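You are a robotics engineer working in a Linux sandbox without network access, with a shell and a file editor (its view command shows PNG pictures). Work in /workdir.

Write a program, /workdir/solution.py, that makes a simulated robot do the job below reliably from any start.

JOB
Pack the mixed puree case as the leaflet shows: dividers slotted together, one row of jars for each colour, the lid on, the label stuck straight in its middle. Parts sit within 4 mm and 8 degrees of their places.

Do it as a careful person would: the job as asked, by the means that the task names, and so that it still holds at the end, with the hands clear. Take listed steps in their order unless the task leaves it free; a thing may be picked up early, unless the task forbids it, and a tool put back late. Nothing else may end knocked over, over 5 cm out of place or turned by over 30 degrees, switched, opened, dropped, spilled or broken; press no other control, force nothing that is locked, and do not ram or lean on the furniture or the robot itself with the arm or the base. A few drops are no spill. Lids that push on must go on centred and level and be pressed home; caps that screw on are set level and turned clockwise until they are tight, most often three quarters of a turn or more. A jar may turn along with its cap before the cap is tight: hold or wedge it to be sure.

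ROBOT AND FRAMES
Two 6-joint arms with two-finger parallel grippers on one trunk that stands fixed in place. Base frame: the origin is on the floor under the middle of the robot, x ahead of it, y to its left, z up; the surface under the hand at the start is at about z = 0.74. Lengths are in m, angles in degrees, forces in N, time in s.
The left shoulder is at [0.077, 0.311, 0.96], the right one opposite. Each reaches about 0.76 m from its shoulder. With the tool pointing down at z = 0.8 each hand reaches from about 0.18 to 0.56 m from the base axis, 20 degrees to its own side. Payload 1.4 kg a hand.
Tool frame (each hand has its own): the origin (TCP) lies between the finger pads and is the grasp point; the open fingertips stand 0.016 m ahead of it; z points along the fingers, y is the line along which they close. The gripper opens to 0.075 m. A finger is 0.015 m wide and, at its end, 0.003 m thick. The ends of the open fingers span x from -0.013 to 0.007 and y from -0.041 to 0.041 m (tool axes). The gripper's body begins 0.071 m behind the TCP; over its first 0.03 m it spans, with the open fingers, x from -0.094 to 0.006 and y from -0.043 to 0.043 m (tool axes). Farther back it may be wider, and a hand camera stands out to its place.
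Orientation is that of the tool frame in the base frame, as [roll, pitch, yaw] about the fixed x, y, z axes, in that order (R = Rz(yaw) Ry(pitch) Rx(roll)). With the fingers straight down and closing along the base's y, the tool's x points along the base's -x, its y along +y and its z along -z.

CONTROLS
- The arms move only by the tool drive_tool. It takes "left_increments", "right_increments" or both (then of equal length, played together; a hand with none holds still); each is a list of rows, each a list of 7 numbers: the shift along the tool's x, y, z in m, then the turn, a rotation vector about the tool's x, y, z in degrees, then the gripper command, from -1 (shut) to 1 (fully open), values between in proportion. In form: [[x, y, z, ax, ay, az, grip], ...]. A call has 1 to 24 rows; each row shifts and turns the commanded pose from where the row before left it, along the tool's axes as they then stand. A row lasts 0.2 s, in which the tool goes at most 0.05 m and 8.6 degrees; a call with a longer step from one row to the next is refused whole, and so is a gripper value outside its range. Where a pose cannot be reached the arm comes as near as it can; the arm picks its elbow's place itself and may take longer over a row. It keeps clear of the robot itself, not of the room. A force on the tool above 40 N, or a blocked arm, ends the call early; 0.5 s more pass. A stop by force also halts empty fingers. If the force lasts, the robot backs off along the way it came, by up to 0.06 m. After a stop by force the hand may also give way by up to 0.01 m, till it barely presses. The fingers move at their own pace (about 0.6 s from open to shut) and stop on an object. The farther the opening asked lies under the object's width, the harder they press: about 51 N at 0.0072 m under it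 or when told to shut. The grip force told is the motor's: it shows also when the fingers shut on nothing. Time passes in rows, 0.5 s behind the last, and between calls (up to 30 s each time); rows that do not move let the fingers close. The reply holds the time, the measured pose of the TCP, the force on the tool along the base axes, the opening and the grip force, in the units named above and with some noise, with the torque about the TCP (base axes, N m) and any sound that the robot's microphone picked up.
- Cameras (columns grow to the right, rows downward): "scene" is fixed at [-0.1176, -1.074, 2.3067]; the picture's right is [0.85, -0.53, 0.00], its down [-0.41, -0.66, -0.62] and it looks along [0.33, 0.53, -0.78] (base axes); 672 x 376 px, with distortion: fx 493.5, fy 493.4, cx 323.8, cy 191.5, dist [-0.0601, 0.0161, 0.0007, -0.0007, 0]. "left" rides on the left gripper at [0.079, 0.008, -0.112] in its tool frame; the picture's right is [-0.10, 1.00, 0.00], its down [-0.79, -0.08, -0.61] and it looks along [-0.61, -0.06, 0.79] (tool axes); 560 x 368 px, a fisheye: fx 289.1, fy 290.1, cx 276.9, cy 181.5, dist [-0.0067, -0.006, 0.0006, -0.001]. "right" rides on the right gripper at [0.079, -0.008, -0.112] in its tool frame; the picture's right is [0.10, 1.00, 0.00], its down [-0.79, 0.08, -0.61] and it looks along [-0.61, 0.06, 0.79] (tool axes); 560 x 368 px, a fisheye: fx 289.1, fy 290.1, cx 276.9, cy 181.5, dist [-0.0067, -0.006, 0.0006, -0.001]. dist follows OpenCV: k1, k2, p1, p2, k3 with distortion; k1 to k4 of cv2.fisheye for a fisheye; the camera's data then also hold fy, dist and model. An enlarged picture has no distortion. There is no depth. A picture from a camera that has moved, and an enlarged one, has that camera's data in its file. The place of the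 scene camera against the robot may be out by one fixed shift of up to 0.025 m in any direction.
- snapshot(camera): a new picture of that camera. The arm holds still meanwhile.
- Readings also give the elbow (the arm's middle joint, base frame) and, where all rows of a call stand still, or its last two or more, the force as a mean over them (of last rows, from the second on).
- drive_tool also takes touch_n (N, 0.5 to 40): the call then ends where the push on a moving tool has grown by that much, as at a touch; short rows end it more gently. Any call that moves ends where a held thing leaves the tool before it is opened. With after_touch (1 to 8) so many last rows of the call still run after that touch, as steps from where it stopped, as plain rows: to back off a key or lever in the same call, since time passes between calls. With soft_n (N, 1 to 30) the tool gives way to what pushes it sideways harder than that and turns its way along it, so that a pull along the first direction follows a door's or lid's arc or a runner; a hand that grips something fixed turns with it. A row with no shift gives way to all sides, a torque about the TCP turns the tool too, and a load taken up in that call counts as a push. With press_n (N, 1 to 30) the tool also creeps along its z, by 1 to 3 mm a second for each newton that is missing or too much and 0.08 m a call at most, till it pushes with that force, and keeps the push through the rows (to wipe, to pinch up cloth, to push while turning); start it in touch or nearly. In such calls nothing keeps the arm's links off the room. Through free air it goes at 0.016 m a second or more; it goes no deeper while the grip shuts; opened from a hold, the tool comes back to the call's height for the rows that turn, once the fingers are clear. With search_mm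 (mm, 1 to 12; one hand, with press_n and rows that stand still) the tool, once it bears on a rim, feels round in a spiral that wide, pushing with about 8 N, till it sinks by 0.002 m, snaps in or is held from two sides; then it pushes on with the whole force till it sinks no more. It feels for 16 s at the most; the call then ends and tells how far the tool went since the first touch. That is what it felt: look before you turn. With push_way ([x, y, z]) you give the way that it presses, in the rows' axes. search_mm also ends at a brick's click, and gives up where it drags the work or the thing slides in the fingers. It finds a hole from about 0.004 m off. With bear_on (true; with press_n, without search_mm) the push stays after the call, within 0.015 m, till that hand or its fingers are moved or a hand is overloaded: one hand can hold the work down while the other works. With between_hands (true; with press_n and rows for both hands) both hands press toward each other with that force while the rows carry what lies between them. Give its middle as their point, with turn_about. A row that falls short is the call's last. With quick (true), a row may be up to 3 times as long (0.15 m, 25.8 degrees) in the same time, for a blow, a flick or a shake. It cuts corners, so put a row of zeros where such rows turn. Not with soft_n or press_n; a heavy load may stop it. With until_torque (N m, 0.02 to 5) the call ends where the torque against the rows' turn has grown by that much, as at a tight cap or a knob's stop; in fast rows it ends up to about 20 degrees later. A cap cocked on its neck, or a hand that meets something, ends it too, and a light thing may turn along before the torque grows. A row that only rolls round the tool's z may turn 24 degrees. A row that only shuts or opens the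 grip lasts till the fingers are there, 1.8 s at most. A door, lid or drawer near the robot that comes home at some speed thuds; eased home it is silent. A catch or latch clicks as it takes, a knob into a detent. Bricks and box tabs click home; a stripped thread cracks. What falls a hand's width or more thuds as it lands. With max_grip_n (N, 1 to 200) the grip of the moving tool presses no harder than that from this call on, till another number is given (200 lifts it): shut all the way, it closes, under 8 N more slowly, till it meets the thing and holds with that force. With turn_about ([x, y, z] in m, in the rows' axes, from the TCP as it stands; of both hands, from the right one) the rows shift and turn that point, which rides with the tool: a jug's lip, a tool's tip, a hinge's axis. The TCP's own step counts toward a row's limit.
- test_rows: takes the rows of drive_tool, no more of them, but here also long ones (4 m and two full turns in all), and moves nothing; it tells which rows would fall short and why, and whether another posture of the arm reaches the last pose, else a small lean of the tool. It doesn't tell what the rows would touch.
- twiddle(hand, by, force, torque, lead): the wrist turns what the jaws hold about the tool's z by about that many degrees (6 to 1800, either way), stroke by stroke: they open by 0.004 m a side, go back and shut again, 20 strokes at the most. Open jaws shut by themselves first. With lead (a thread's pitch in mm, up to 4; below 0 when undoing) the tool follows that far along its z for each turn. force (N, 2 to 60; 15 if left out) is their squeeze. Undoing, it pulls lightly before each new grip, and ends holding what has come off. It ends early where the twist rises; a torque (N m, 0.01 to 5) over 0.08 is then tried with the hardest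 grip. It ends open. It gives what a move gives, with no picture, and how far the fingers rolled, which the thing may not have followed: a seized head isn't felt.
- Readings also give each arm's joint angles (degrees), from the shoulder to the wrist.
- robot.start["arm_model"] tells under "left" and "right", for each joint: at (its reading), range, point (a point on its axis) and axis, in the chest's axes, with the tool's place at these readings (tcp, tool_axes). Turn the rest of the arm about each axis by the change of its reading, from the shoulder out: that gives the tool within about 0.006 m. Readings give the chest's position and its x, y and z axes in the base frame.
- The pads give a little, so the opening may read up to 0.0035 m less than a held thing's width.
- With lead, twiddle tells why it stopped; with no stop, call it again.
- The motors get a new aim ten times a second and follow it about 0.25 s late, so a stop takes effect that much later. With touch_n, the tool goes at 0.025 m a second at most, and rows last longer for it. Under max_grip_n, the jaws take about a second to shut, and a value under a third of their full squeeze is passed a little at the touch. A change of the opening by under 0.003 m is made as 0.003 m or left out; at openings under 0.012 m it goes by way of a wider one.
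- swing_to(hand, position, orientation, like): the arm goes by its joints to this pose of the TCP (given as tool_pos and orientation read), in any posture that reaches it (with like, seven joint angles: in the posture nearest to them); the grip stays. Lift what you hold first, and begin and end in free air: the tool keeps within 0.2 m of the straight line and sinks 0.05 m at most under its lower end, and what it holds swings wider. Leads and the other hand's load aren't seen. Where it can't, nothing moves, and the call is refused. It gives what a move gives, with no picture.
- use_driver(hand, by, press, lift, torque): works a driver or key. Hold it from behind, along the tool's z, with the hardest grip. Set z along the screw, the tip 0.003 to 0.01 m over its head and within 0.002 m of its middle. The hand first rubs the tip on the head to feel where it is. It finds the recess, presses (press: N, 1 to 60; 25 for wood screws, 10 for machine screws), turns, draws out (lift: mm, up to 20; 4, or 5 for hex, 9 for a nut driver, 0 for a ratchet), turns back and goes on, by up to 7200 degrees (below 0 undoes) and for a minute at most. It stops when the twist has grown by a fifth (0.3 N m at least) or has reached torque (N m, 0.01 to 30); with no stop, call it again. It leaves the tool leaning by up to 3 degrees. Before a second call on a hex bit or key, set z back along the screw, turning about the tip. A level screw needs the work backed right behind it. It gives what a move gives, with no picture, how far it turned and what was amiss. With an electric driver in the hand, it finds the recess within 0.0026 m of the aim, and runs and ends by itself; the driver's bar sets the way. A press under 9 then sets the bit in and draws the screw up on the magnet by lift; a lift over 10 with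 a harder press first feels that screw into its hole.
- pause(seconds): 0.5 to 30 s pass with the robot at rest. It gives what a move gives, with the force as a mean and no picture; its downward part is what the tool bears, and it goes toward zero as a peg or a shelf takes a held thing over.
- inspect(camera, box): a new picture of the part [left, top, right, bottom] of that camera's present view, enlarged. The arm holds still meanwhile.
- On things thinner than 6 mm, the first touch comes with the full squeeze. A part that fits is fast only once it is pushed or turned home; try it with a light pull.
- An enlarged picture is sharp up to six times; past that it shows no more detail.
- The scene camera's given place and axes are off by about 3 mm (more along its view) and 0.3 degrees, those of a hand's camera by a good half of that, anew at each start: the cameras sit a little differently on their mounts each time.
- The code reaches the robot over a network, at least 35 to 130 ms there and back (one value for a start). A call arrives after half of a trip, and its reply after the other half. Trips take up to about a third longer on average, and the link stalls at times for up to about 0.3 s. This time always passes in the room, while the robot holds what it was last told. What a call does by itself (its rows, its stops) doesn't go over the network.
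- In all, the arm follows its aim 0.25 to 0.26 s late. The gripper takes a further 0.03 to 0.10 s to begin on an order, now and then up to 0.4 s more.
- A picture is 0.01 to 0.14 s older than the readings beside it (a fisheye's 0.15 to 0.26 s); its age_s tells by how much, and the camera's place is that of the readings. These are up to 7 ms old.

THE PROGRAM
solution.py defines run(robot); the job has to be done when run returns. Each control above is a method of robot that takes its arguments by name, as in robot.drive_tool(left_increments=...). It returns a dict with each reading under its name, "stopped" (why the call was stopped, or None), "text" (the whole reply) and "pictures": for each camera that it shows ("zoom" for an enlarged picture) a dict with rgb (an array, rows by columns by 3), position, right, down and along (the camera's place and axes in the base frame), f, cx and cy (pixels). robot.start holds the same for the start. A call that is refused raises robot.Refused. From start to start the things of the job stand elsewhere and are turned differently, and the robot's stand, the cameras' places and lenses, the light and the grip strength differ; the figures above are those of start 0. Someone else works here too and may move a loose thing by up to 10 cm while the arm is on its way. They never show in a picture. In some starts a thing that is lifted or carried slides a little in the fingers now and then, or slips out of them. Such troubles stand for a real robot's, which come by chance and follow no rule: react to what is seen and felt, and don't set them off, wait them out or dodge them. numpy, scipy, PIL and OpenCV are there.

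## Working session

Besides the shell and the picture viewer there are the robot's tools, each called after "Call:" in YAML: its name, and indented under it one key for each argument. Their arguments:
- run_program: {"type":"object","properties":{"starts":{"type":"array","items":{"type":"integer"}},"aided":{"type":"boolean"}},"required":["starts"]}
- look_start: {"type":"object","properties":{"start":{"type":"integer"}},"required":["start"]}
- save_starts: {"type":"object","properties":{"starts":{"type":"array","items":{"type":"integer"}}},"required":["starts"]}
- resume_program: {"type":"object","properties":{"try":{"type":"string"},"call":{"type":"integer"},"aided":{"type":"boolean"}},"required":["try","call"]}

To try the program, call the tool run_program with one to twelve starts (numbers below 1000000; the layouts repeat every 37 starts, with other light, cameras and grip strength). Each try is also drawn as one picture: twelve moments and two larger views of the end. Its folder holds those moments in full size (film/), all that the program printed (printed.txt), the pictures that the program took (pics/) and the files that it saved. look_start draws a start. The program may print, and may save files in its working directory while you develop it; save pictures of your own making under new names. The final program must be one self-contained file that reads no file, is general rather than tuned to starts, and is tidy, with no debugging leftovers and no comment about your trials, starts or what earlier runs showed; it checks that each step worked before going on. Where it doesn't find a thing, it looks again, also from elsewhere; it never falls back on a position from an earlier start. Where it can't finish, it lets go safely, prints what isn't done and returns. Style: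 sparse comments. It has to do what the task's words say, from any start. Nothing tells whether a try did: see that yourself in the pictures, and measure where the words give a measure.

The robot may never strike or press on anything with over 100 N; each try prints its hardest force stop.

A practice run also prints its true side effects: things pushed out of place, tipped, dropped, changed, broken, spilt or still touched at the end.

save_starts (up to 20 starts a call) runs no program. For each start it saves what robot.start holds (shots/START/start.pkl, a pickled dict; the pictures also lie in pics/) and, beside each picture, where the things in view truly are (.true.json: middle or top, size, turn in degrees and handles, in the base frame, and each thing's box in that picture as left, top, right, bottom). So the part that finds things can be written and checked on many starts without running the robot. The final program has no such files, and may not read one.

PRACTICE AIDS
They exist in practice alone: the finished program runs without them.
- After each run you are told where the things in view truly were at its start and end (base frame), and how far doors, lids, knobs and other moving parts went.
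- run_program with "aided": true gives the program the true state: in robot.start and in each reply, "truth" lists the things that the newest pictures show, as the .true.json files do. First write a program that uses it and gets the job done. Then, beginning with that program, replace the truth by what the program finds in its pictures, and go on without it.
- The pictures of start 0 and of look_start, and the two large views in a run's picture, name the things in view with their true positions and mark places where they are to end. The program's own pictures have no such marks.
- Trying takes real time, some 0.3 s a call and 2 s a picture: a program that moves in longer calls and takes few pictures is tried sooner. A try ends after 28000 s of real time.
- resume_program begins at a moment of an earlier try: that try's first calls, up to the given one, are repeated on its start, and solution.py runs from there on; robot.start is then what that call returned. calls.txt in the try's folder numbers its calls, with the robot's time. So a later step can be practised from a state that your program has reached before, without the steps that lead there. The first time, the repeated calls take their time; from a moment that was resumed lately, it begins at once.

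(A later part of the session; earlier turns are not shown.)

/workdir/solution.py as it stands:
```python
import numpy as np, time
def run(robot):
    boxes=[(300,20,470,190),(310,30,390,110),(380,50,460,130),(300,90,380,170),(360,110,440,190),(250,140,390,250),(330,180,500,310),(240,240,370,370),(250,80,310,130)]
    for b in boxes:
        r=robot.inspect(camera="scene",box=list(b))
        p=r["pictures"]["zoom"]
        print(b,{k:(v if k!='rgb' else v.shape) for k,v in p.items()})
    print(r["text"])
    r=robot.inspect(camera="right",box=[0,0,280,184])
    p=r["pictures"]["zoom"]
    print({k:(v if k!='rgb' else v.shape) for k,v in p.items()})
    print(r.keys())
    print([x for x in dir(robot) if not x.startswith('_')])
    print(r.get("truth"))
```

Call:
run_program:
  starts: [1]
  aided: true

```text
start 1: the program ran to its end; ended at 1 s after 10 calls; force stops 0; side effects: none; picture: runs/002_start1/film.png
truly, at the start (base frame, m): puree case middle [0.477, -0.153, 0.777], turned 179.0 degrees; long divider strip middle [0.248, -0.398, 0.772], turned -89.0 degrees; long divider strip middle [0.278, -0.397, 0.772], turned -89.0 degrees; short divider strip middle [0.308, -0.397, 0.773], turned -89.0 degrees; short divider strip middle [0.338, -0.396, 0.773], turned -89.0 degrees; short divider strip middle [0.368, -0.396, 0.773], turned -89.0 degrees; puree jar middle [0.261, 0.265, 0.774], turned 54.0 degrees; puree jar middle [0.39, 0.066, 0.774], turned 88.0 degrees; puree jar middle [0.445, 0.169, 0.774], turned -21.0 degrees; puree jar middle [0.26, -0.019, 0.774], turned 20.0 degrees; puree jar middle [0.415, 0.437, 0.774], turned 136.0 degrees; puree jar middle [0.551, 0.062, 0.774], turned -138.0 degrees; puree jar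 middle [0.336, 0.167, 0.774], turned 143.0 degrees; puree jar middle [0.299, 0.075, 0.774], turned 122.0 degrees; puree jar middle [0.428, 0.311, 0.774], turned 160.0 degrees; puree jar middle [0.28, 0.402, 0.774], turned 118.0 degrees
truly, at the end (base frame, m): puree case middle [0.477, -0.153, 0.777], turned 179.0 degrees; long divider strip middle [0.248, -0.398, 0.772], turned -89.0 degrees; long divider strip middle [0.278, -0.397, 0.772], turned -89.0 degrees; short divider strip middle [0.308, -0.397, 0.773], turned -89.0 degrees; short divider strip middle [0.338, -0.396, 0.773], turned -89.0 degrees; short divider strip middle [0.368, -0.396, 0.773], turned -89.0 degrees; puree jar middle [0.261, 0.265, 0.774], turned 54.0 degrees; puree jar middle [0.39, 0.066, 0.774], turned 88.0 degrees; puree jar middle [0.445, 0.169, 0.774], turned -21.0 degrees; puree jar middle [0.26, -0.019, 0.774], turned 20.0 degrees; puree jar middle [0.415, 0.437, 0.774], turned 136.0 degrees; puree jar middle [0.551, 0.062, 0.774], turned -138.0 degrees; puree jar middle [0.336, 0.167, 0.774], turned 143.0 degrees; puree jar middle [0.299, 0.075, 0.774], turned 122.0 degrees; puree jar middle [0.428, 0.311, 0.774], turned 160.0 degrees; puree jar middle [0.28, 0.402, 0.774], turned 118.0 degrees
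59.5, 'cx': 556.4, 'cy': 556.4, 'age_s': 0.203, 'rgb': (560, 560, 3)}
dict_keys(['stopped', 'text', '0.90 times; it has an f, cx and cy of its own', 'truth', 'pictures'])
['Refused', 'start']
[{'name': 'puree case', 'centre': [0.477, -0.153, 0.777], 'size': [0.241, 0.176, 0.075], 'yaw': 179.0, 'tilt': 0, 'foot_top_z': [0.74, 0.815]}, {'name': 'long divider strip', 'centre': [0.248, -0.398, 0.772], 'size': [0.23, 0.003, 0.048], 'yaw': -89.0, 'tilt': 0, 'foot_top_z': [0.748, 0.796]}, {'name': 'long divider strip', 'centre': [0.278, -0.397, 0.772], 'size': [0.23, 0.003, 0.048], 'yaw': -89.0, 'tilt': 0, 'foot_top_z': [0.748, 0.796]}, {'name': 'short divider strip', 'centre': [0.308, -0.397, 0.773], 'size': [0.165, 0.003, 0.05], 'yaw': -89.0, 'tilt': 0, 'foot_top_z': [0.748, 0.798]}, {'name': 'short divider strip', 'centre': [0.338, -0.396, 0.773], 'size': [0.165, 0.003, 0.05], 'yaw': -89.0, 'tilt': 0, 'foot_top_z': [0.748, 0.798]}, {'name': 'short divider strip', 'centre': [0.368, -0.396, 0.773], 'size': [0.165, 0.003, 0.05], 'yaw': -89.0, 'tilt': 0, 'foot_top_z': [0.748, 0.798]}, {'name': 'puree jar', 'centre': [0.261, 0.265, 0.774], 'size': [0.052, 0.051, 0.068], 'yaw': 54.0, 'tilt': 0, 'foot_top_z': [0.74, 0.808]}, {'name': 'puree jar', 'centre': [0.39, 0.066, 0.774], 'size': [0.052, 0.051, 0.068], 'yaw': 88.0, 'tilt': 0, 'foot_top_z': [0.74, 0.808]}, {'name': 'puree jar', 'centre': [0.445, 0.169, 0.774], 'size': [0.052, 0.051, 0.068], 'yaw': -21.0, 'tilt': 0, 'foot_top_z': [0.74, 0.808]}, {'name': 'puree jar', 'centre': [0.26, -0.019, 0.774], 'size': [0.052, 0.051, 0.068], 'yaw': 20.0, 'tilt': 0, 'foot_top_z': [0.74, 0.808]}, {'name': 'puree jar', 'centre': [0.415, 0.437, 0.774], 'size': [0.052, 0.051, 0.068], 'yaw': 136.0, 'tilt': 0, 'foot_top_z': [0.74, 0.808]}, {'name':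 'puree jar', 'centre': [0.551, 0.062, 0.774], 'size': [0.052, 0.051, 0.068], 'yaw': -138.0, 'tilt': 0, 'foot_top_z': [0.74, 0.808]}, {'name': 'puree jar', 'centre': [0.336, 0.167, 0.774], 'size': [0.052, 0.051, 0.068], 'yaw': 143.0, 'tilt': 0, 'foot_top_z': [0.74, 0.808]}, {'name': 'puree jar', 'centre': [0.299, 0.075, 0.774], 'size': [0.052, 0.051, 0.068], 'yaw': 122.0, 'tilt': 0, 'foot_top_z': [0.74, 0.808]}, {'name': 'puree jar', 'centre': [0.428, 0.311, 0.774], 'size': [0.052, 0.051, 0.068], 'yaw': 160.0, 'tilt': 0, 'foot_top_z': [0.74, 0.808]}, {'name': 'puree jar', 'centre': [0.28, 0.402, 0.774], 'size': [0.052, 0.051, 0.068], 'yaw': 118.0, 'tilt': 0, 'foot_top_z': [0.74, 0.808]}]
```

```bash
cd /workdir; ls -R runs/002_start1; cat runs/002_start1/calls.txt; head -c 5000 runs/002_start1/printed.txt; python3 -c "
from PIL import Image
import glob
fs=sorted(glob.glob('runs/002_start1/pics/*zoom*.png'))
print(fs,[Image.open(f).size for f in fs])"
```

```text
runs/002_start1:
calls.txt
film
film.png
pics
printed.txt
solution.py

runs/002_start1/film:
00_0s.png
01_0s.png
02_0s.png
03_0s.png
04_0s.png
05_0s.png
06_1s.png
07_1s.png
08_1s.png
09_1s.png
10_1s.png
11_1s.png

runs/002_start1/pics:
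000_left.json
000_left.png
000_right.json
000_right.png
000_scene.json
000_scene.png
001_zoom.json
001_zoom.png
002_zoom.json
002_zoom.png
003_zoom.json
003_zoom.png
004_zoom.json
004_zoom.png
005_zoom.json
005_zoom.png
006_zoom.json
006_zoom.png
007_zoom.json
007_zoom.png
008_zoom.json
008_zoom.png
009_zoom.json
009_zoom.png
010_zoom.json
010_zoom.png
1 0.1 s inspect
2 0.1 s inspect
3 0.2 s inspect
4 0.3 s inspect
5 0.4 s inspect
6 0.5 s inspect
7 0.6 s inspect
8 0.7 s inspect
9 0.8 s inspect
10 0.8 s inspect
(300, 20, 470, 190) {'position': array([ 0.0538, -0.8613,  1.4353]), 'right': array([ 0.8494, -0.5278,  0.    ]), 'down': array([-0.3329, -0.5357, -0.776 ]), 'along': array([ 0.4096,  0.6591, -0.6307]), 'f': 961.3, 'cx': 199.8, 'cy': 380.8, 'age_s': 0.025, 'rgb': (378, 672, 3)}
(310, 30, 390, 110) {'position': array([ 0.0538, -0.8613,  1.4353]), 'right': array([ 0.8494, -0.5278,  0.    ]), 'down': array([-0.3329, -0.5357, -0.776 ]), 'along': array([ 0.4096,  0.6591, -0.6307]), 'f': 2040.3, 'cx': 212.9, 'cy': 756.3, 'age_s': 0.048, 'rgb': (378, 672, 3)}
(380, 50, 460, 130) {'position': array([ 0.0538, -0.8613,  1.4353]), 'right': array([ 0.8494, -0.5278,  0.    ]), 'down': array([-0.3329, -0.5357, -0.776 ]), 'along': array([ 0.4096,  0.6591, -0.6307]), 'f': 2035.9, 'cx': -113.4, 'cy': 662.7, 'age_s': 0.038, 'rgb': (378, 672, 3)}
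(300, 90, 380, 170) {'position': array([ 0.0538, -0.8613,  1.4353]), 'right': array([ 0.8494, -0.5278,  0.    ]), 'down': array([-0.3329, -0.5357, -0.776 ]), 'along': array([ 0.4096,  0.6591, -0.6307]), 'f': 2067.0, 'cx': 259.2, 'cy': 478.7, 'age_s': 0.027, 'rgb': (378, 672, 3)}
(360, 110, 440, 190) {'position': array([ 0.0538, -0.8613,  1.4353]), 'right': array([ 0.8494, -0.5278,  0.    ]), 'down': array([-0.3329, -0.5357, -0.776 ]), 'along': array([ 0.4096,  0.6591, -0.6307]), 'f': 2062.5, 'cx': -23.1, 'cy': 384.5, 'age_s': 0.017, 'rgb': (378, 672, 3)}
(250, 140, 390, 250) {'position': array([ 0.0538, -0.8613,  1.4353]), 'right': array([ 0.8494, -0.5278,  0.    ]), 'down': array([-0.3329, -0.5357, -0.776 ]), 'along': array([ 0.4096,  0.6591, -0.6307]), 'f': 1507.1, 'cx': 348.8, 'cy': 176.9, 'age_s': 0.02, 'rgb': (378, 672, 3)}
(330, 180, 500, 310) {'position': array([ 0.0538, -0.8613,  1.4353]), 'right': array([ 0.8494, -0.5278,  0.    ]), 'down': array([-0.3329, -0.5357, -0.776 ]), 'along': array([ 0.4096,  0.6591, -0.6307]), 'f': 1261.6, 'cx': 70.9, 'cy': 33.3, 'age_s': 0.043, 'rgb': (378, 672, 3)}
(240, 240, 370, 370) {'position': array([ 0.0538, -0.8613,  1.4353]), 'right': array([ 0.8494, -0.5278,  0.    ]), 'down': array([-0.3329, -0.5357, -0.776 ]), 'along': array([ 0.4096,  0.6591, -0.6307]), 'f': 1260.8, 'cx': 390.2, 'cy': -139.1, 'age_s': 0.033, 'rgb': (378, 672, 3)}
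(250, 80, 310, 130) {'position': array([ 0.0538, -0.8613,  1.4353]), 'right': array([ 0.8494, -0.5278,  0.    ]), 'down': array([-0.3329, -0.5357, -0.776 ]), 'along': array([ 0.4096,  0.6591, -0.6307]), 'f': 3288.6, 'cx': 664.8, 'cy': 837.6, 'age_s': 0.022, 'rgb': (378, 672, 3)}
7.47 times; it has an f, cx and cy of its own
{'position': array([ 0.2139, -0.1686,  1.1109]), 'right': array([-0.1059,  0.9944,  0.0088]), 'down': array([0.7895, 0.0786, 0.6087]), 'along': array([ 0.6046,  0.0715, -0.7934]), 'f': 259.5, 'cx': 556.4, 'cy': 556.4, 'age_s': 0.203, 'rgb': (560, 560, 3)}
dict_keys(['stopped', 'text', '0.90 times; it has an f, cx and cy of its own', 'truth', 'pictures'])
['Refused', 'start']
[{'name': 'puree case', 'centre': [0.477, -0.153, 0.777], 'size': [0.241, 0.176, 0.075], 'yaw': 179.0, 'tilt': 0, 'foot_top_z': [0.74, 0.815]}, {'name': 'long divider strip', 'centre': [0.248, -0.398, 0.772], 'size': [0.23, 0.003, 0.048], 'yaw': -89.0, 'tilt': 0, 'foot_top_z': [0.748, 0.796]}, {'name': 'long divider strip', 'centre': [0.278, -0.397, 0.772], 'size': [0.23, 0.003, 0.048], 'yaw': -89.0, 'tilt': 0, 'foot_top_z': [0.748, 0.796]}, {'name': 'short divider strip', 'centre': [0.308, -0.397, 0.773], 'size': [0.165, 0.003, 0.05], 'yaw': -89.0, 'tilt': 0, 'foot_top_z': [0.748, 0.798]}, {'name': 'short divider strip', 'centre': [0.338, -0.396, 0.773], 'size': [0.165, 0.003, 0.05], 'yaw': -89.0, 'tilt': 0, 'foot_top_z': [0.748, 0.798]}, {'name': 'short divider strip', 'centre': [0.368, -0.396, 0.773], 'size': [0.165, 0.003, 0.05], 'yaw': -89.0, 'tilt': 0, 'foot_top_z': [0.748, 0.798]}, {'name': 'puree jar', 'centre': [0.261, 0.265, 0.774], 'size': [0.052, 0.051, 0.068], 'yaw': 54.0, 'tilt': 0, 'foot_top_z': [0.74, 0.808]}, {'name': 'puree jar', 'centre': [0.39, 0.066, 0.774], 'size':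 [0.052, 0.051, 0.068], 'yaw': 88.0, 'tilt': 0, 'foot_top_z': [0.74, 0.808]}, {'name': 'puree jar', 'centre': [0.445, 0.169, 0.774], 'size': [0.052, 0.051, 0.068], 'yaw': -21.0, 'tilt': 0, 'foot_top_z': [0.74, 0.808]}, {'name': 'puree jar', 'centre': [0.26, -0.019, 0.774], 'size': [0.052, 0.051, 0.068], 'yaw': 20.0, 'tilt': 0, 'foot_top_z': [0.74, 0.808]}, {'name': 'puree jar', 'centre': [0.415, 0.437, 0.774], 'size': [0.052, 0.051, 0.068], 'yaw': 136.0, 'tilt': 0, 'foot_top_z': [0.74, 0.808]}, {'name': 'puree jar', 'centre': [0.551, 0.062, 0.774], 'size': [0.052, 0.051, 0.068], 'yaw': -138.0, 'tilt': 0, 'foot_top_z': [0.74, 0.808]}, {'name': 'puree jar', 'centre': [0.336, 0.167, 0.774], 'size': [0.052, 0.051, 0.068], 'yaw': 143.0, 'tilt': 0, 'foot_top_z': [0.74, 0.808]}, {'name': 'puree jar', 'centre': [0.299, 0.075, 0.774], 'size': [0.052, 0.051, 0.068], 'yaw': 122.0, 'tilt': 0, 'foot_top_z': [0.74, 0.808]}, {'name': 'puree jar', 'cent['runs/002_start1/pics/001_zoom.png', 'runs/002_start1/pics/002_zoom.png', 'runs/002_start1/pics/003_zoom.png', 'runs/002_start1/pics/004_zoom.png', 'runs/002_start1/pics/005_zoom.png', 'runs/002_start1/pics/006_zoom.png', 'runs/002_start1/pics/007_zoom.png', 'runs/002_start1/pics/008_zoom.png', 'runs/002_start1/pics/009_zoom.png', 'runs/002_start1/pics/010_zoom.png'] [(672, 378), (672, 378), (672, 378), (672, 378), (672, 378), (672, 378), (672, 378), (672, 378), (672, 378), (560, 560)]
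```

View /workdir/runs/002_start1/film.png

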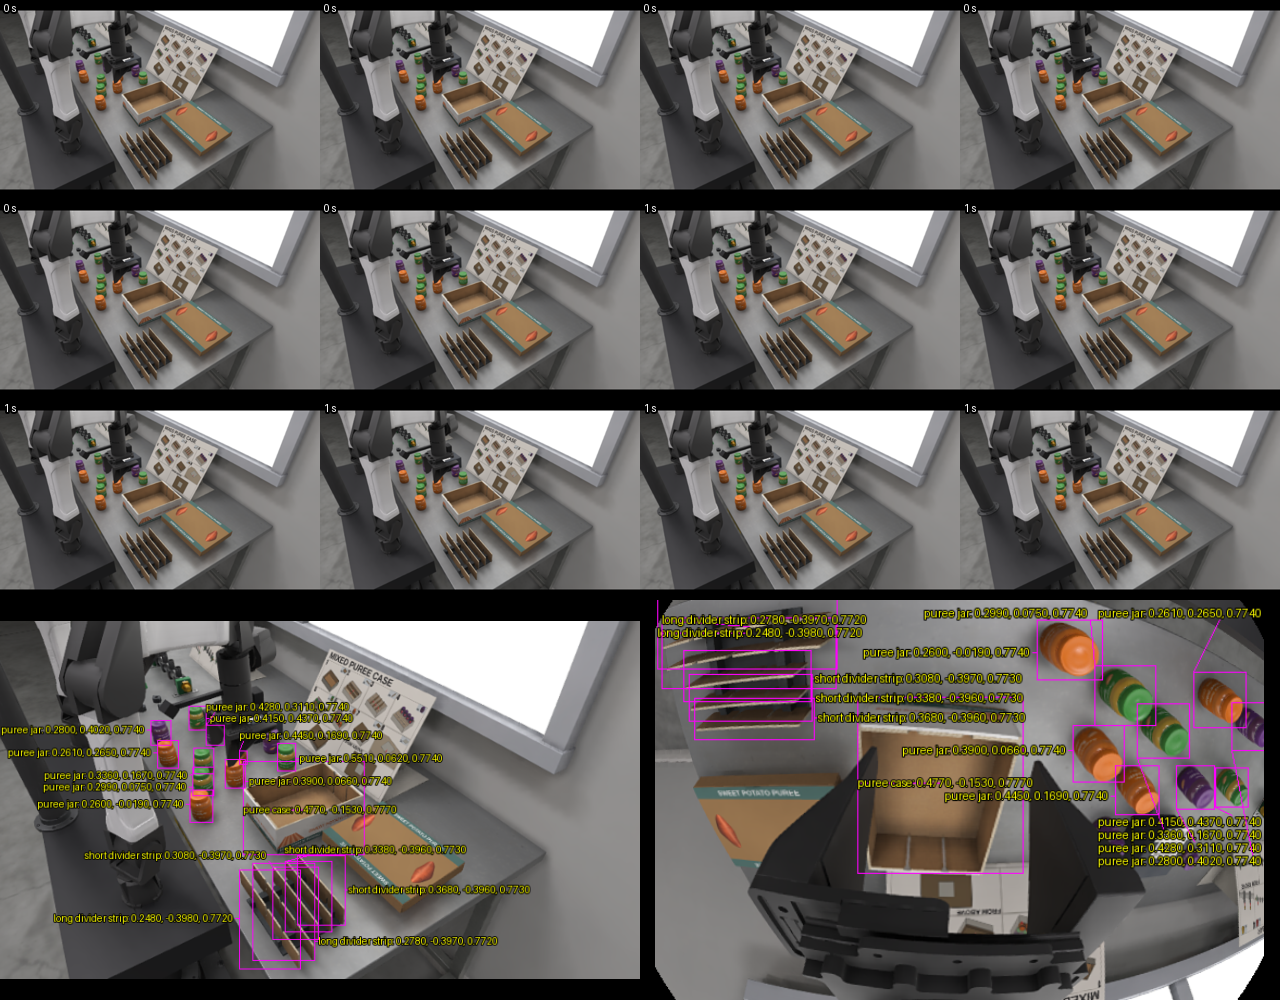

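```bash
cd /workdir; mkdir -p tools; cat > tools/mont.py <<'E'
import sys
from PIL import Image, ImageDraw
def mont(files,cols,out='/tmp/m.png',scale=1.0):
    ims=[Image.open(f).convert('RGB') for f in files]
    ims=[i.resize((int(i.width*scale),int(i.height*scale)),Image.LANCZOS) for i in ims]
    w=max(i.width for i in ims);h=max(i.height for i in ims)
    rows=(len(ims)+cols-1)//cols
    W=Image.new('RGB',(w*cols,h*rows))
    d=ImageDraw.Draw(W)
    for k,im in enumerate(ims):
        W.paste(im,((k%cols)*w,(k//cols)*h))
        d.text(((k%cols)*w+3,(k//cols)*h+3),files[k].split('/')[-1],fill=(255,255,0))
    W.save(out)
if __name__=='__main__':
    mont(sys.argv[3:],int(sys.argv[1]),scale=float(sys.argv[2]))
E
python3 tools/mont.py 3 1 runs/002_start1/pics/00[1-9]_zoom.png
```

```text
(no output)
```

View /tmp/m.png

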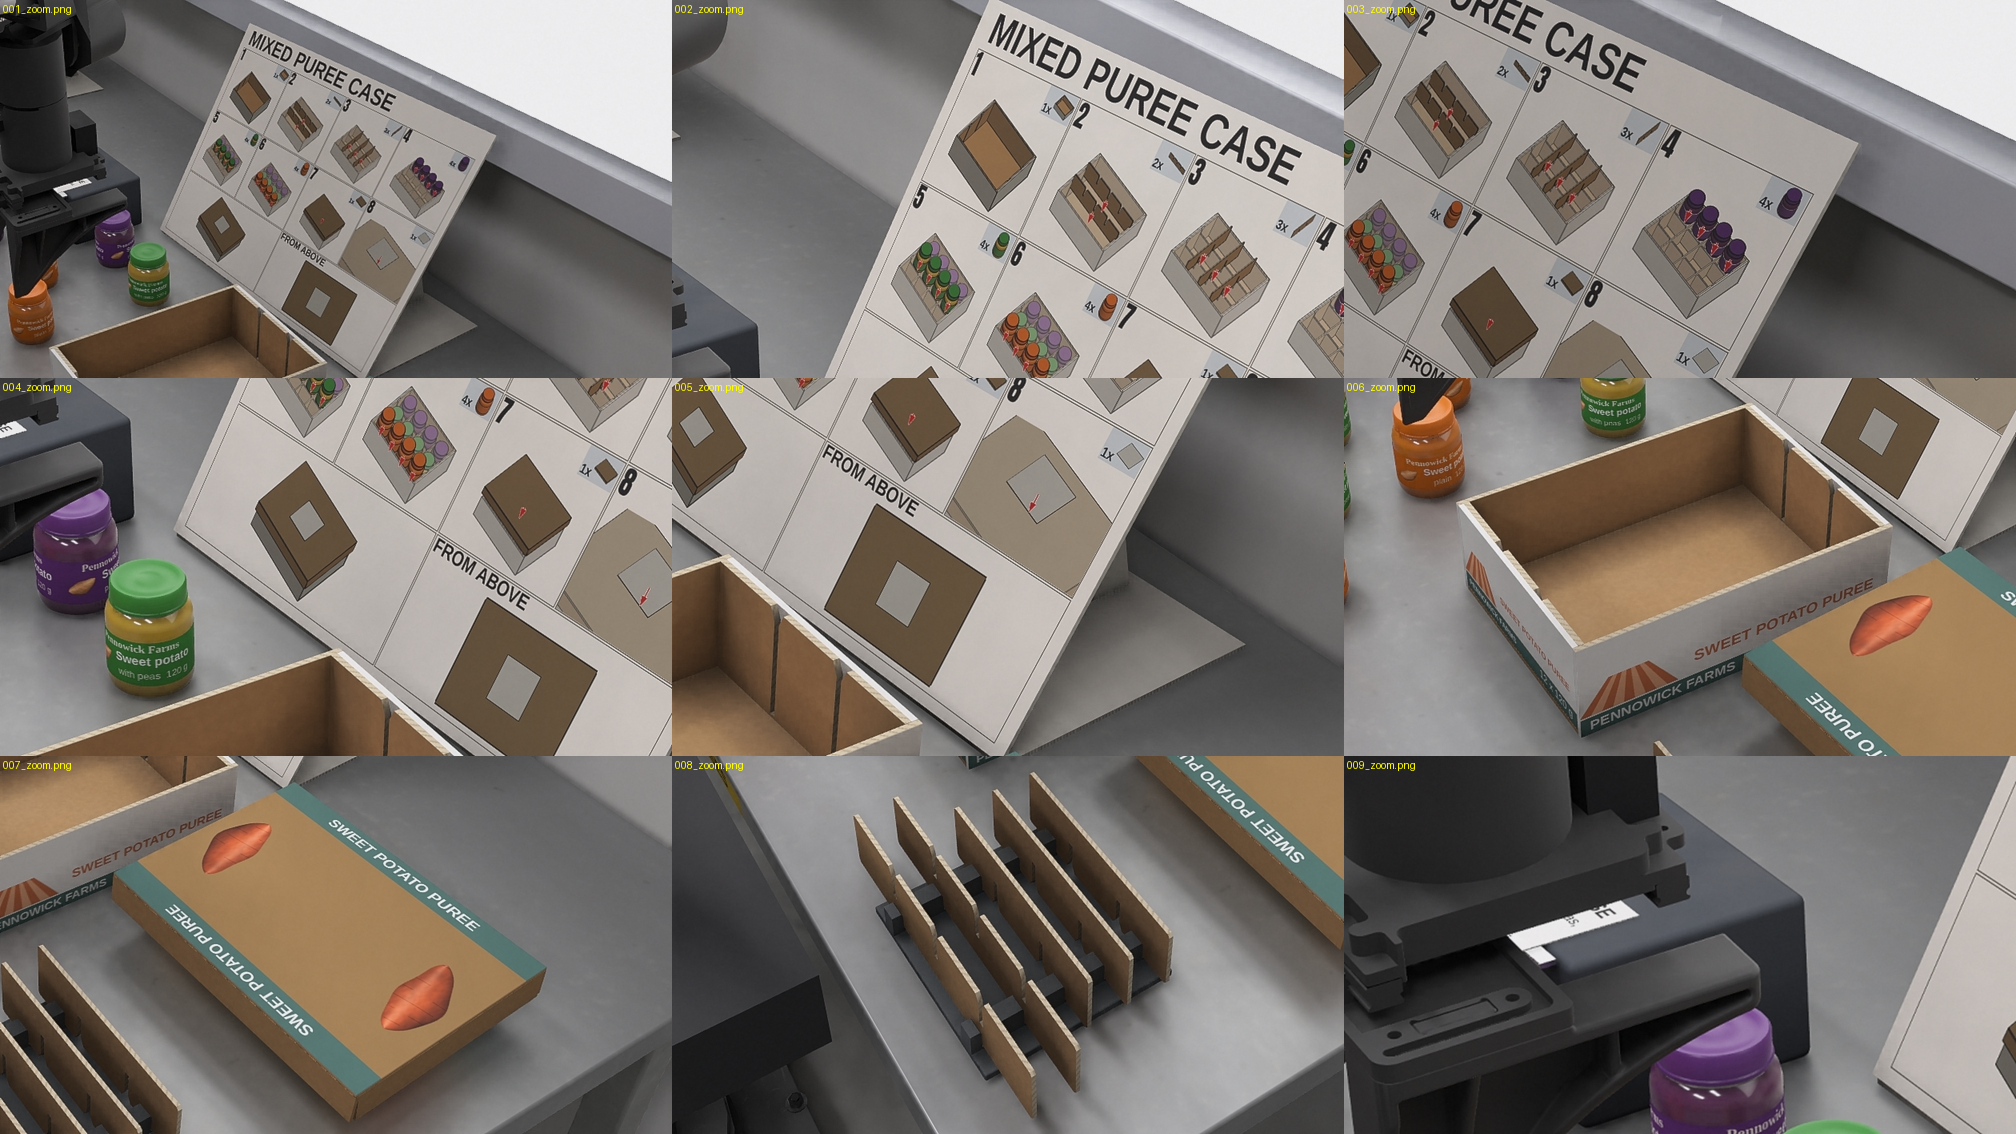

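```bash
cd /workdir
mkdir -p src; cat > src/x0.py <<'E'
import numpy as np, pickle
from scipy.spatial.transform import Rotation as Rot
np.set_printoptions(precision=4,suppress=True,linewidth=160)
def pose(p,R):
    T=np.eye(4);T[:3,:3]=R;T[:3,3]=p;return T
def rd(r,h):
    return pose(r[h+'_tool_pos'],Rot.from_euler('xyz',r[h+'_orientation'],degrees=True).as_matrix())
def down(yaw=0,tilt=0,roll=0):
    return (Rot.from_euler('z',yaw,degrees=True)*Rot.from_euler('y',-tilt,degrees=True)*Rot.from_euler('x',roll,degrees=True)).as_matrix()@np.diag([-1.,1,-1])
def rows_to(A,B,grip,step=0.04,turn=8):
    rv=Rot.from_matrix(A[:3,:3].T@B[:3,:3]).as_rotvec()
    d=B[:3,3]-A[:3,3]
    n=int(max(1,np.ceil(np.linalg.norm(d)/step),np.ceil(np.degrees(np.linalg.norm(rv))/turn)))
    out=[];R=A[:3,:3]
    for i in range(n):
        out.append([*(R.T@d/n),*np.degrees(rv/n),grip]);R=R@Rot.from_rotvec(rv/n).as_matrix()
    return [[float(x) for x in r] for r in out]
def err(A,B):
    return (B[:3,3]-A[:3,3])*1000,np.degrees(Rot.from_matrix(B[:3,:3]@A[:3,:3].T).as_rotvec())
class Bot:
    def __init__(s,robot):
        s.r=robot;s.last=robot.start;s.cmd={h:rd(robot.start,h) for h in('left','right')};s.grip={'left':1,'right':1}
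    def go(s,h,T,grip=None,step=0.04,**k):
        if grip is not None: s.grip[h]=grip
        rows=rows_to(s.cmd[h],T,s.grip[h],step)
        while rows:
            r=s.r.drive_tool(**{h+'_increments':rows[:24]},**k);rows=rows[24:]
        s.last=r;s.cmd[h]=T
        print('go',h,T[:3,3],'err',*err(T,rd(r,h)),r[h+'_wrist_force'],r['stopped'],r['clock'],list(r['pictures']))
        return r
E
cat src/x0.py - > solution.py <<'E'
def run(robot):
    b=Bot(robot)
    T=pose([0.30,-0.25,1.0],down())
    r=b.go('right',T);print(r['text'])
    for i in range(3):
        r=b.go('right',T)
    for d in [1,1,1,1,1,-1,-1,-1,-1,-1,-1]:
        T=T.copy();T[0,3]+=d*0.001
        r=b.go('right',T)
    for d in [1,1,1,1,1,-1,-1,-1,-1,-1,-1]:
        T=T.copy();T[1,3]+=d*0.001
        r=b.go('right',T)
    for d in [1,1,1,1,1,-1,-1,-1,-1,-1,-1]:
        T=T.copy();T[2,3]+=d*0.001
        r=b.go('right',T)
    r=robot.pause(seconds=2);print(r['text'])
    r=robot.test_rows(right_increments=[[-0.5,0,0,0,0,0,1]]);print(r)
    r=robot.snapshot(camera='right');print(r['text'],r.keys())
    b.go('right',pose([0.33,-0.38,0.92],down(0,-10)))
    robot.inspect(camera='right',box=[140,0,420,184])
    b.go('right',pose([0.45,-0.38,0.95],down(0,0)))
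    robot.snapshot(camera='right')
    b.go('left',pose([0.55,0.28,0.95],down(0,10)))
    robot.snapshot(camera='left')
    robot.inspect(camera='left',box=[140,0,420,184])
E
```

```text
(no output)
```

Call:
run_program:
  starts: [7]
  aided: true

```text
start 7: the program ran to its end; ended at 38 s after 47 calls; force stops 0; side effects: none; picture: runs/003_start7/film.png
truly, at the start (base frame, m): puree case middle [0.356, -0.059, 0.777], turned -176.0 degrees; long divider strip middle [0.263, -0.35, 0.772], turned -79.0 degrees; long divider strip middle [0.293, -0.345, 0.772], turned -79.0 degrees; short divider strip middle [0.322, -0.339, 0.773], turned -79.0 degrees; short divider strip middle [0.352, -0.333, 0.773], turned -79.0 degrees; short divider strip middle [0.381, -0.327, 0.773], turned -79.0 degrees; puree jar middle [0.476, 0.328, 0.774], turned 78.0 degrees; puree jar middle [0.359, 0.449, 0.774], turned -79.0 degrees; puree jar middle [0.307, 0.211, 0.774], turned -81.0 degrees; puree jar middle [0.568, -0.131, 0.774], turned -127.0 degrees; puree jar middle [0.263, 0.385, 0.774], turned 118.0 degrees; puree jar middle [0.317, 0.13, 0.774], turned -134.0 degrees; puree jar middle [0.465, 0.235, 0.774], turned 43.0 degrees; puree jar middle [0.539, 0.063, 0.774], turned 12.0 degrees; puree jar middle [0.455, 0.453, 0.774], turned -152.0 degrees; puree jar middle [0.385, 0.351, 0.774], turned -159.0 degrees
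truly, at the end (base frame, m): puree case middle [0.356, -0.059, 0.777], turned -176.0 degrees; long divider strip middle [0.263, -0.35, 0.772], turned -79.0 degrees; long divider strip middle [0.293, -0.345, 0.772], turned -79.0 degrees; short divider strip middle [0.322, -0.339, 0.773], turned -79.0 degrees; short divider strip middle [0.352, -0.333, 0.773], turned -79.0 degrees; short divider strip middle [0.381, -0.327, 0.773], turned -79.0 degrees; puree jar middle [0.476, 0.328, 0.774], turned 78.0 degrees; puree jar middle [0.359, 0.449, 0.774], turned -79.0 degrees; puree jar middle [0.307, 0.211, 0.774], turned -81.0 degrees; puree jar middle [0.568, -0.131, 0.774], turned -127.0 degrees; puree jar middle [0.263, 0.385, 0.774], turned 118.0 degrees; puree jar middle [0.317, 0.13, 0.774], turned -134.0 degrees; puree jar middle [0.465, 0.235, 0.774], turned 43.0 degrees; puree jar middle [0.539, 0.063, 0.774], turned 12.0 degrees; puree jar middle [0.455, 0.453, 0.774], turned -152.0 degrees; puree jar middle [0.385, 0.351, 0.774], turned -159.0 degrees
[0.23, 0.003, 0.048], 'yaw': -79.0, 'tilt': 0, 'foot_top_z': [0.748, 0.796]}, {'name': 'long divider strip', 'centre': [0.293, -0.345, 0.772], 'size': [0.23, 0.003, 0.048], 'yaw': -79.0, 'tilt': 0, 'foot_top_z': [0.748, 0.796]}, {'name': 'short divider strip', 'centre': [0.322, -0.339, 0.773], 'size': [0.165, 0.003, 0.05], 'yaw': -79.0, 'tilt': 0, 'foot_top_z': [0.748, 0.798]}, {'name': 'short divider strip', 'centre': [0.352, -0.333, 0.773], 'size': [0.165, 0.003, 0.05], 'yaw': -79.0, 'tilt': 0, 'foot_top_z': [0.748, 0.798]}, {'name': 'short divider strip', 'centre': [0.381, -0.327, 0.773], 'size': [0.165, 0.003, 0.05], 'yaw': -79.0, 'tilt': 0, 'foot_top_z': [0.748, 0.798]}, {'name': 'puree jar', 'centre': [0.476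, 0.328, 0.774], 'size': [0.052, 0.051, 0.068], 'yaw': 78.0, 'tilt': 0, 'foot_top_z': [0.74, 0.808]}, {'name': 'puree jar', 'centre': [0.359, 0.449, 0.774], 'size': [0.052, 0.051, 0.068], 'yaw': -79.0, 'tilt': 0, 'foot_top_z': [0.74, 0.808]}, {'name': 'puree jar', 'centre': [0.307, 0.211, 0.774], 'size': [0.052, 0.051, 0.068], 'yaw': -81.0, 'tilt': 0, 'foot_top_z': [0.74, 0.808]}, {'name': 'puree jar', 'centre': [0.568, -0.131, 0.774], 'size': [0.052, 0.051, 0.068], 'yaw': -127.0, 'tilt': 0, 'foot_top_z': [0.74, 0.808]}, {'name': 'puree jar', 'centre': [0.263, 0.385, 0.774], 'size': [0.052, 0.051, 0.068], 'yaw': 118.0, 'tilt': 0, 'foot_top_z': [0.74, 0.808]}, {'name': 'puree jar', 'centre': [0.317, 0.13, 0.774], 'size': [0.052, 0.051, 0.068], 'yaw': -134.0, 'tilt': 0, 'foot_top_z': [0.74, 0.808]}, {'name': 'puree jar', 'centre': [0.465, 0.235, 0.774], 'size': [0.052, 0.051, 0.068], 'yaw': 43.0, 'tilt': 0, 'foot_top_z': [0.74, 0.808]}, {'name': 'puree jar', 'centre': [0.539, 0.063, 0.774], 'size': [0.052, 0.051, 0.068], 'yaw': 12.0, 'tilt': 0, 'foot_top_z': [0.74, 0.808]}, {'name': 'puree jar', 'centre': [0.455, 0.453, 0.774], 'size': [0.052, 0.051, 0.068], 'yaw': -152.0, 'tilt': 0, 'foot_top_z': [0.74, 0.808]}, {'name': 'puree jar', 'centre': [0.385, 0.351, 0.774], 'size': [0.052, 0.051, 0.068], 'yaw': -159.0, 'tilt': 0, 'foot_top_z': [0.74, 0.808]}], 'pictures': {}}
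taken dict_keys(['stopped', 'text', 'taken', 'truth', 'pictures'])
go right [ 0.33 -0.38  0.92] err [-9.9  2.9 -1.5] [ 0.5022  0.7935 -1.5902] [-2.7, 0.2, -1.6] None 34.1 []
go right [ 0.45 -0.38  0.95] err [ 2.  -6.1  3.1] [-0.6972 -1.6012  0.1902] [-6.2, 0.4, -2.6] None 35.6 []
go left [0.55 0.28 0.95] err [-14.1 -11.6   6.2] [-0.4848 -1.103   0.6084] [-5.6, 0.7, -1.2] None 37.9 []
```

```bash
cd /workdir; cut -c1-900 runs/003_start7/printed.txt; ls runs/003_start7/pics; python3 tools/mont.py 3 1 runs/003_start7/pics/0[0-9][1-9]*.png runs/003_start7/pics/0[1-9]0*.png 2>&1 | tail -1;  python3 tools/mont.py 3 1 $(ls runs/003_start7/pics/*.png | grep -v 000_)
```

```text
go right [ 0.3  -0.25  1.  ] err [3.9 3.  2.6] [ 0.2881 -0.8044 -1.6979] [3.3, 0.3, 2.1] None 1.2 []
clock: 1.2
left_tool_pos: [0.2998, 0.1413, 0.9758]
left_orientation: [-179.4, -0.2, 179.3]
left_wrist_force: [-0.5, -0.2, 0.6]
left_torque: [-0.03, -0.01, 0.04]
left_opening: 0.0751
left_grip_force: 0.1
left_joint angles: [28.9, 11.5, 0.0, 92.8, 75.5, 89.4, 28.2]
left_elbow: [0.1239, 0.2649, 1.2189]
right_tool_pos: [0.3039, -0.247, 1.0026]
right_orientation: [179.7, 0.8, 178.3]
right_wrist_force: [3.3, 0.3, 2.1]
right_torque: [0.04, -0.08, -0.07]
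right_opening: 0.0751
right_grip_force: 0.1
right_joint angles: [10.1, 3.9, 0.0, 95.3, 80.0, 89.9, 11.8]
right_elbow: [0.097, -0.2931, 1.223]
right joints allow a turn about the tool's z of: [110.0, -130.0]
chest position: [0.0, -0.0001, 0.9603]
chest axes: [[1.0, 0.0, 0.0], [0.0, 1.0, 0.0], [0.0, 0.0, 1.0]]
go right [ 0.3  -0.25  1.  ] err [2.4 1.1 2.2] [ 0.1983 -0.4009 -0.4993] [2.7, -0.1, 2.1] None 2.0 []
go right [ 0.3  -0.25  1.  ] err [2.3 1.1 2.2] [ 0.1983 -0.4009 -0.4993] [2.5, 0.6, 0.9] None 2.8 []
go right [ 0.3  -0.25  1.  ] err [2.2 1.  2.2] [ 0.1983 -0.4009 -0.4993] [2.4, 1.0, 2.0] None 3.6 []
go right [ 0.301 -0.25   1.   ] err [1.7 0.5 1.7] [ 0.1983 -0.4009 -0.4993] [0.8, -0.1, 0.6] None 4.4 []
go right [ 0.302 -0.25   1.   ] err [0.8 0.3 1.6] [ 0.1986 -0.4007 -0.3993] [0.4, 0.1, 0.5] None 5.2 []
go right [ 0.303 -0.25   1.   ] err [-0.1  0.3  1.3] [ 0.1986 -0.4007 -0.3993] [-1.0, -0.5, -0.6] None 6.0 []
go right [ 0.304 -0.25   1.   ] err [-1.1  0.4  1.2] [ 0.1986 -0.4007 -0.3993] [-1.7, -0.5, -1.1] None 6.7 []
go right [ 0.305 -0.25   1.   ] err [-2.1  0.4  1.1] [ 0.1986 -0.4007 -0.3993] [-2.9, 0.1, -1.4] None 7.5 []
go right [ 0.304 -0.25   1.   ] err [-1.   0.6  1.1] [ 0.1986 -0.4007 -0.3993] [-2.1, -0.2, -0.6] None 8.3 []
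go right [ 0.303 -0.25   1.   ] err [-0.1  0.8  1.2] [ 0.199  -0.4005 -0.2993] [0.2, -0.2, 0.0] None 9.1 []
go right [ 0.302 -0.25   1.   ] err [0.8 0.5 1.3] [ 0.199  -0.4005 -0.2993] [-0.9, 0.1, 1.1] None 9.9 []
go right [ 0.301 -0.25   1.   ] err [1.8 0.7 1.4] [ 0.199  -0.4005 -0.2993] [1.9, 0.1, 1.3] None 10.7 []
go right [ 0.3  -0.25  1.  ] err [2.4 0.7 1. ] [ 0.1992 -0.3005 -0.2995] [2.9, 0.7, 1.4] None 11.5 []
go right [ 0.299 -0.25   1.   ] err [2.2 0.9 0.3] [ 0.1    -0.0002 -0.2   ] [3.2, 0.7, 0.7] None 12.3 []
go right [ 0.299 -0.249  1.   ] err [2.1 0.1 0.2] [ 0.1    -0.0002 -0.2   ] [1.1, -0.1, 0.9] None 13.1 []
go right [ 0.299 -0.248  1.   ] err [ 2.  -0.7  0.1] [ 0.1    -0.0001 -0.1   ] [1.1, -0.1, 1.2] None 13.9 []
go right [ 0.299 -0.247  1.   ] err [ 2.  -1.6  0. ] [ 0.1    -0.0001 -0.1   ] [-0.4, -1.0, -0.2] None 14.8 []
go right [ 0.299 -0.246  1.   ] err [ 1.8 -1.8  0.1] [ 0.1 -0.  -0. ] [1.1, -0.2, 0.2] None 15.6 []
go right [ 0.299 -0.245  1.   ] err [ 1.5 -2.   0. ] [0.1    0.0001 0.1   ] [1.5, -0.5, 0.7] None 16.4 []
go right [ 0.299 -0.246  1.   ] err [ 1.4 -0.8  0. ] [0.1    0.0001 0.1   ] [0.6, -1.2, 0.0] None 17.2 []
go right [ 0.299 -0.247  1.   ] err [ 1.6 -0.1 -0.1] [0.1    0.0001 0.1   ] [1.2, 0.1, 1.1] None 18.0 []
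go right [ 0.299 -0.248  1.   ] err [1.5 0.6 0. ] [ 0.1 -0.  -0. ] [0.5, 0.3, 0.8] None 18.8 []
go right [ 0.299 -0.249  1.   ] err [ 2.   1.  -0.1] [ 0.1    -0.0001 -0.1   ] [1.6, 0.5, 1.4] None 19.6 []
go right [ 0.299 -0.25   1.   ] err [ 2.   1.7 -0.1] [ 0.1    -0.0001 -0.1   ] [2.5, -0.2, 0.5] None 20.4 []
go right [ 0.299 -0.251  1.   ] err [ 1.2  2.1 -0.7] [ 0.1003  0.1998 -0.2002] [2.5, 1.8, 1.7] None 21.2 []
go right [ 0.299 -0.251  1.001] err [ 1.   2.2 -1.6] [ 0.1005  0.2998 -0.2003] [2.0, 1.2, 0.8] None 22.0 []
go right [ 0.299 -0.251  1.002] err [ 0.9  1.9 -2.6] [ 0.1005  0.2998 -0.2003] [0.9, 0.6, 0.0] None 22.8 []
go right [ 0.299 -0.251  1.003] err [ 0.6  1.4 -3.6] [ 0.1005  0.2998 -0.2003] [1.3, 1.1, -1.2] None 23.6 []
go right [ 0.299 -0.251  1.004] err [ 0.4  1.5 -4.5] [ 0.1007  0.3998 -0.2003] [0.5, 1.1, -1.1] None 24.4 []
go right [ 0.299 -0.251  1.005] err [-0.3  1.4 -5.3] [ 0.0009  0.5    -0.2   ] [-1.0, 0.9, -1.9] None 25.2 []
go right [ 0.299 -0.251  1.004] err [-0.4  1.2 -4.3] [ 0.0009  0.5    -0.2   ] [0.4, 0.4, -1.5] None 26.0 []
go right [ 0.299 -0.251  1.003] err [-0.2  1.2 -3.3] [ 0.0009  0.5    -0.2   ] [-0.4, 0.6, -1.1] None 26.8 []
go right [ 0.299 -0.251  1.002] err [-0.1  1.4 -2.3] [ 0.0009  0.5    -0.2   ] [0.4, 0.3, 0.5] None 27.5 []
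go right [ 0.299 -0.251  1.001] err [ 0.   1.5 -1.4] [ 0.0007  0.4    -0.2   ] [0.9, 0.3, -0.7] None 28.3 []
go right [ 0.299 -0.251  1.   ] err [ 0.1  1.2 -0.4] [ 0.0007  0.4    -0.2   ] [2.6, 0.7, 2.1] None 29.1 []
go right [ 0.299 -0.251  0.999] err [0.1 1.4 0.3] [ 0.0007  0.4    -0.2   ] [1.7, 1.3, 2.1] None 29.9 []
clock: 32.5
left_tool_pos: [0.2998, 0.1414, 0.9758]
left_orientation: [-179.4, -0.2, 179.3]
left_wrist_force: [-0.2, -0.9, 0.4]
left_mean force: [0.03, -0.12, 0.05]
left_torque: [0.0, 0.02, -0.01]
left_opening: 0.0751
left_grip_force: 0.0
left_joint angles: [28.9, 11.5, 0.0, 92.9, 75.5, 89.4, 28.2]
left_elbow: [0.1239, 0.2649, 1.2189]
right_tool_pos: [0.299, -0.2496, 0.9992]
right_orientation: [-180.0, -0.4, 179.8]
right_wrist_force: [2.5, 1.0, 1.4]
right_mean force: [2.54, 0.76, 1.64]
right_torque: [-0.03, 0.06, -0.04]
right_opening: 0.0751
right_grip_force: 0.0
right_joint angles: [10.0, 3.8, 0.0, 96.4, 80.2, 89.9, 10.2]
right_elbow: [0.097, -0.2929, 1.223]
chest position: [0.0, -0.0001, 0.9603]
chest axes: [[1.0, 0.0, 0.0], [0.0, 1.0, 0.0], [0.0, 0.0, 1.0]]
{'stopped': None, 'text': 'right hand would fall short: row 1 (row 1: joint 4 at its end (1 is at the shoulder); short by 0.38 m and 0.0 degrees; no clear posture reaches the last pose from here)', 'right hand would fall short': 'row 1 (row 1: joint 4 at its end (1 is at the shoulder); short by 0.38 m and 0.0 degrees; no clear posture reaches the last pose from here)', 'truth': [{'name': 'puree case', 'centre': [0.356, -0.059, 0.777], 'size': [0.241, 0.176, 0.075], 'yaw': -176.0, 'tilt': 0, 'foot_top_z': [0.74, 0.815]}, {'name': 'long divider strip', 'centre': [0.263, -0.35, 0.772], 'size': [0.23, 0.003, 0.048], 'yaw': -79.0, 'tilt': 0, 'foot_top_z': [0.748, 0.796]}, {'name': 'long divider strip', 'centre':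 [0.293, -0.345, 0.772], 'size': [0.23, 0.003, 0.048], 'yaw': -79.0, 'tilt': 0, 'foot_top_z': [0.748, 0.796]}, {'name': 'short divider strip', 'centre': [0.322, -0.339, 0.773], 'size':
taken dict_keys(['stopped', 'text', 'taken', 'truth', 'pictures'])
go right [ 0.33 -0.38  0.92] err [-9.9  2.9 -1.5] [ 0.5022  0.7935 -1.5902] [-2.7, 0.2, -1.6] None 34.1 []
go right [ 0.45 -0.38  0.95] err [ 2.  -6.1  3.1] [-0.6972 -1.6012  0.1902] [-6.2, 0.4, -2.6] None 35.6 []
go left [0.55 0.28 0.95] err [-14.1 -11.6   6.2] [-0.4848 -1.103   0.6084] [-5.6, 0.7, -1.2] None 37.9 []
000_left.json
000_left.png
000_right.json
000_right.png
000_scene.json
000_scene.png
046_right.json
046_right.png
048_zoom.json
048_zoom.png
050_right.json
050_right.png
053_left.json
053_left.png
054_zoom.json
054_zoom.png
```

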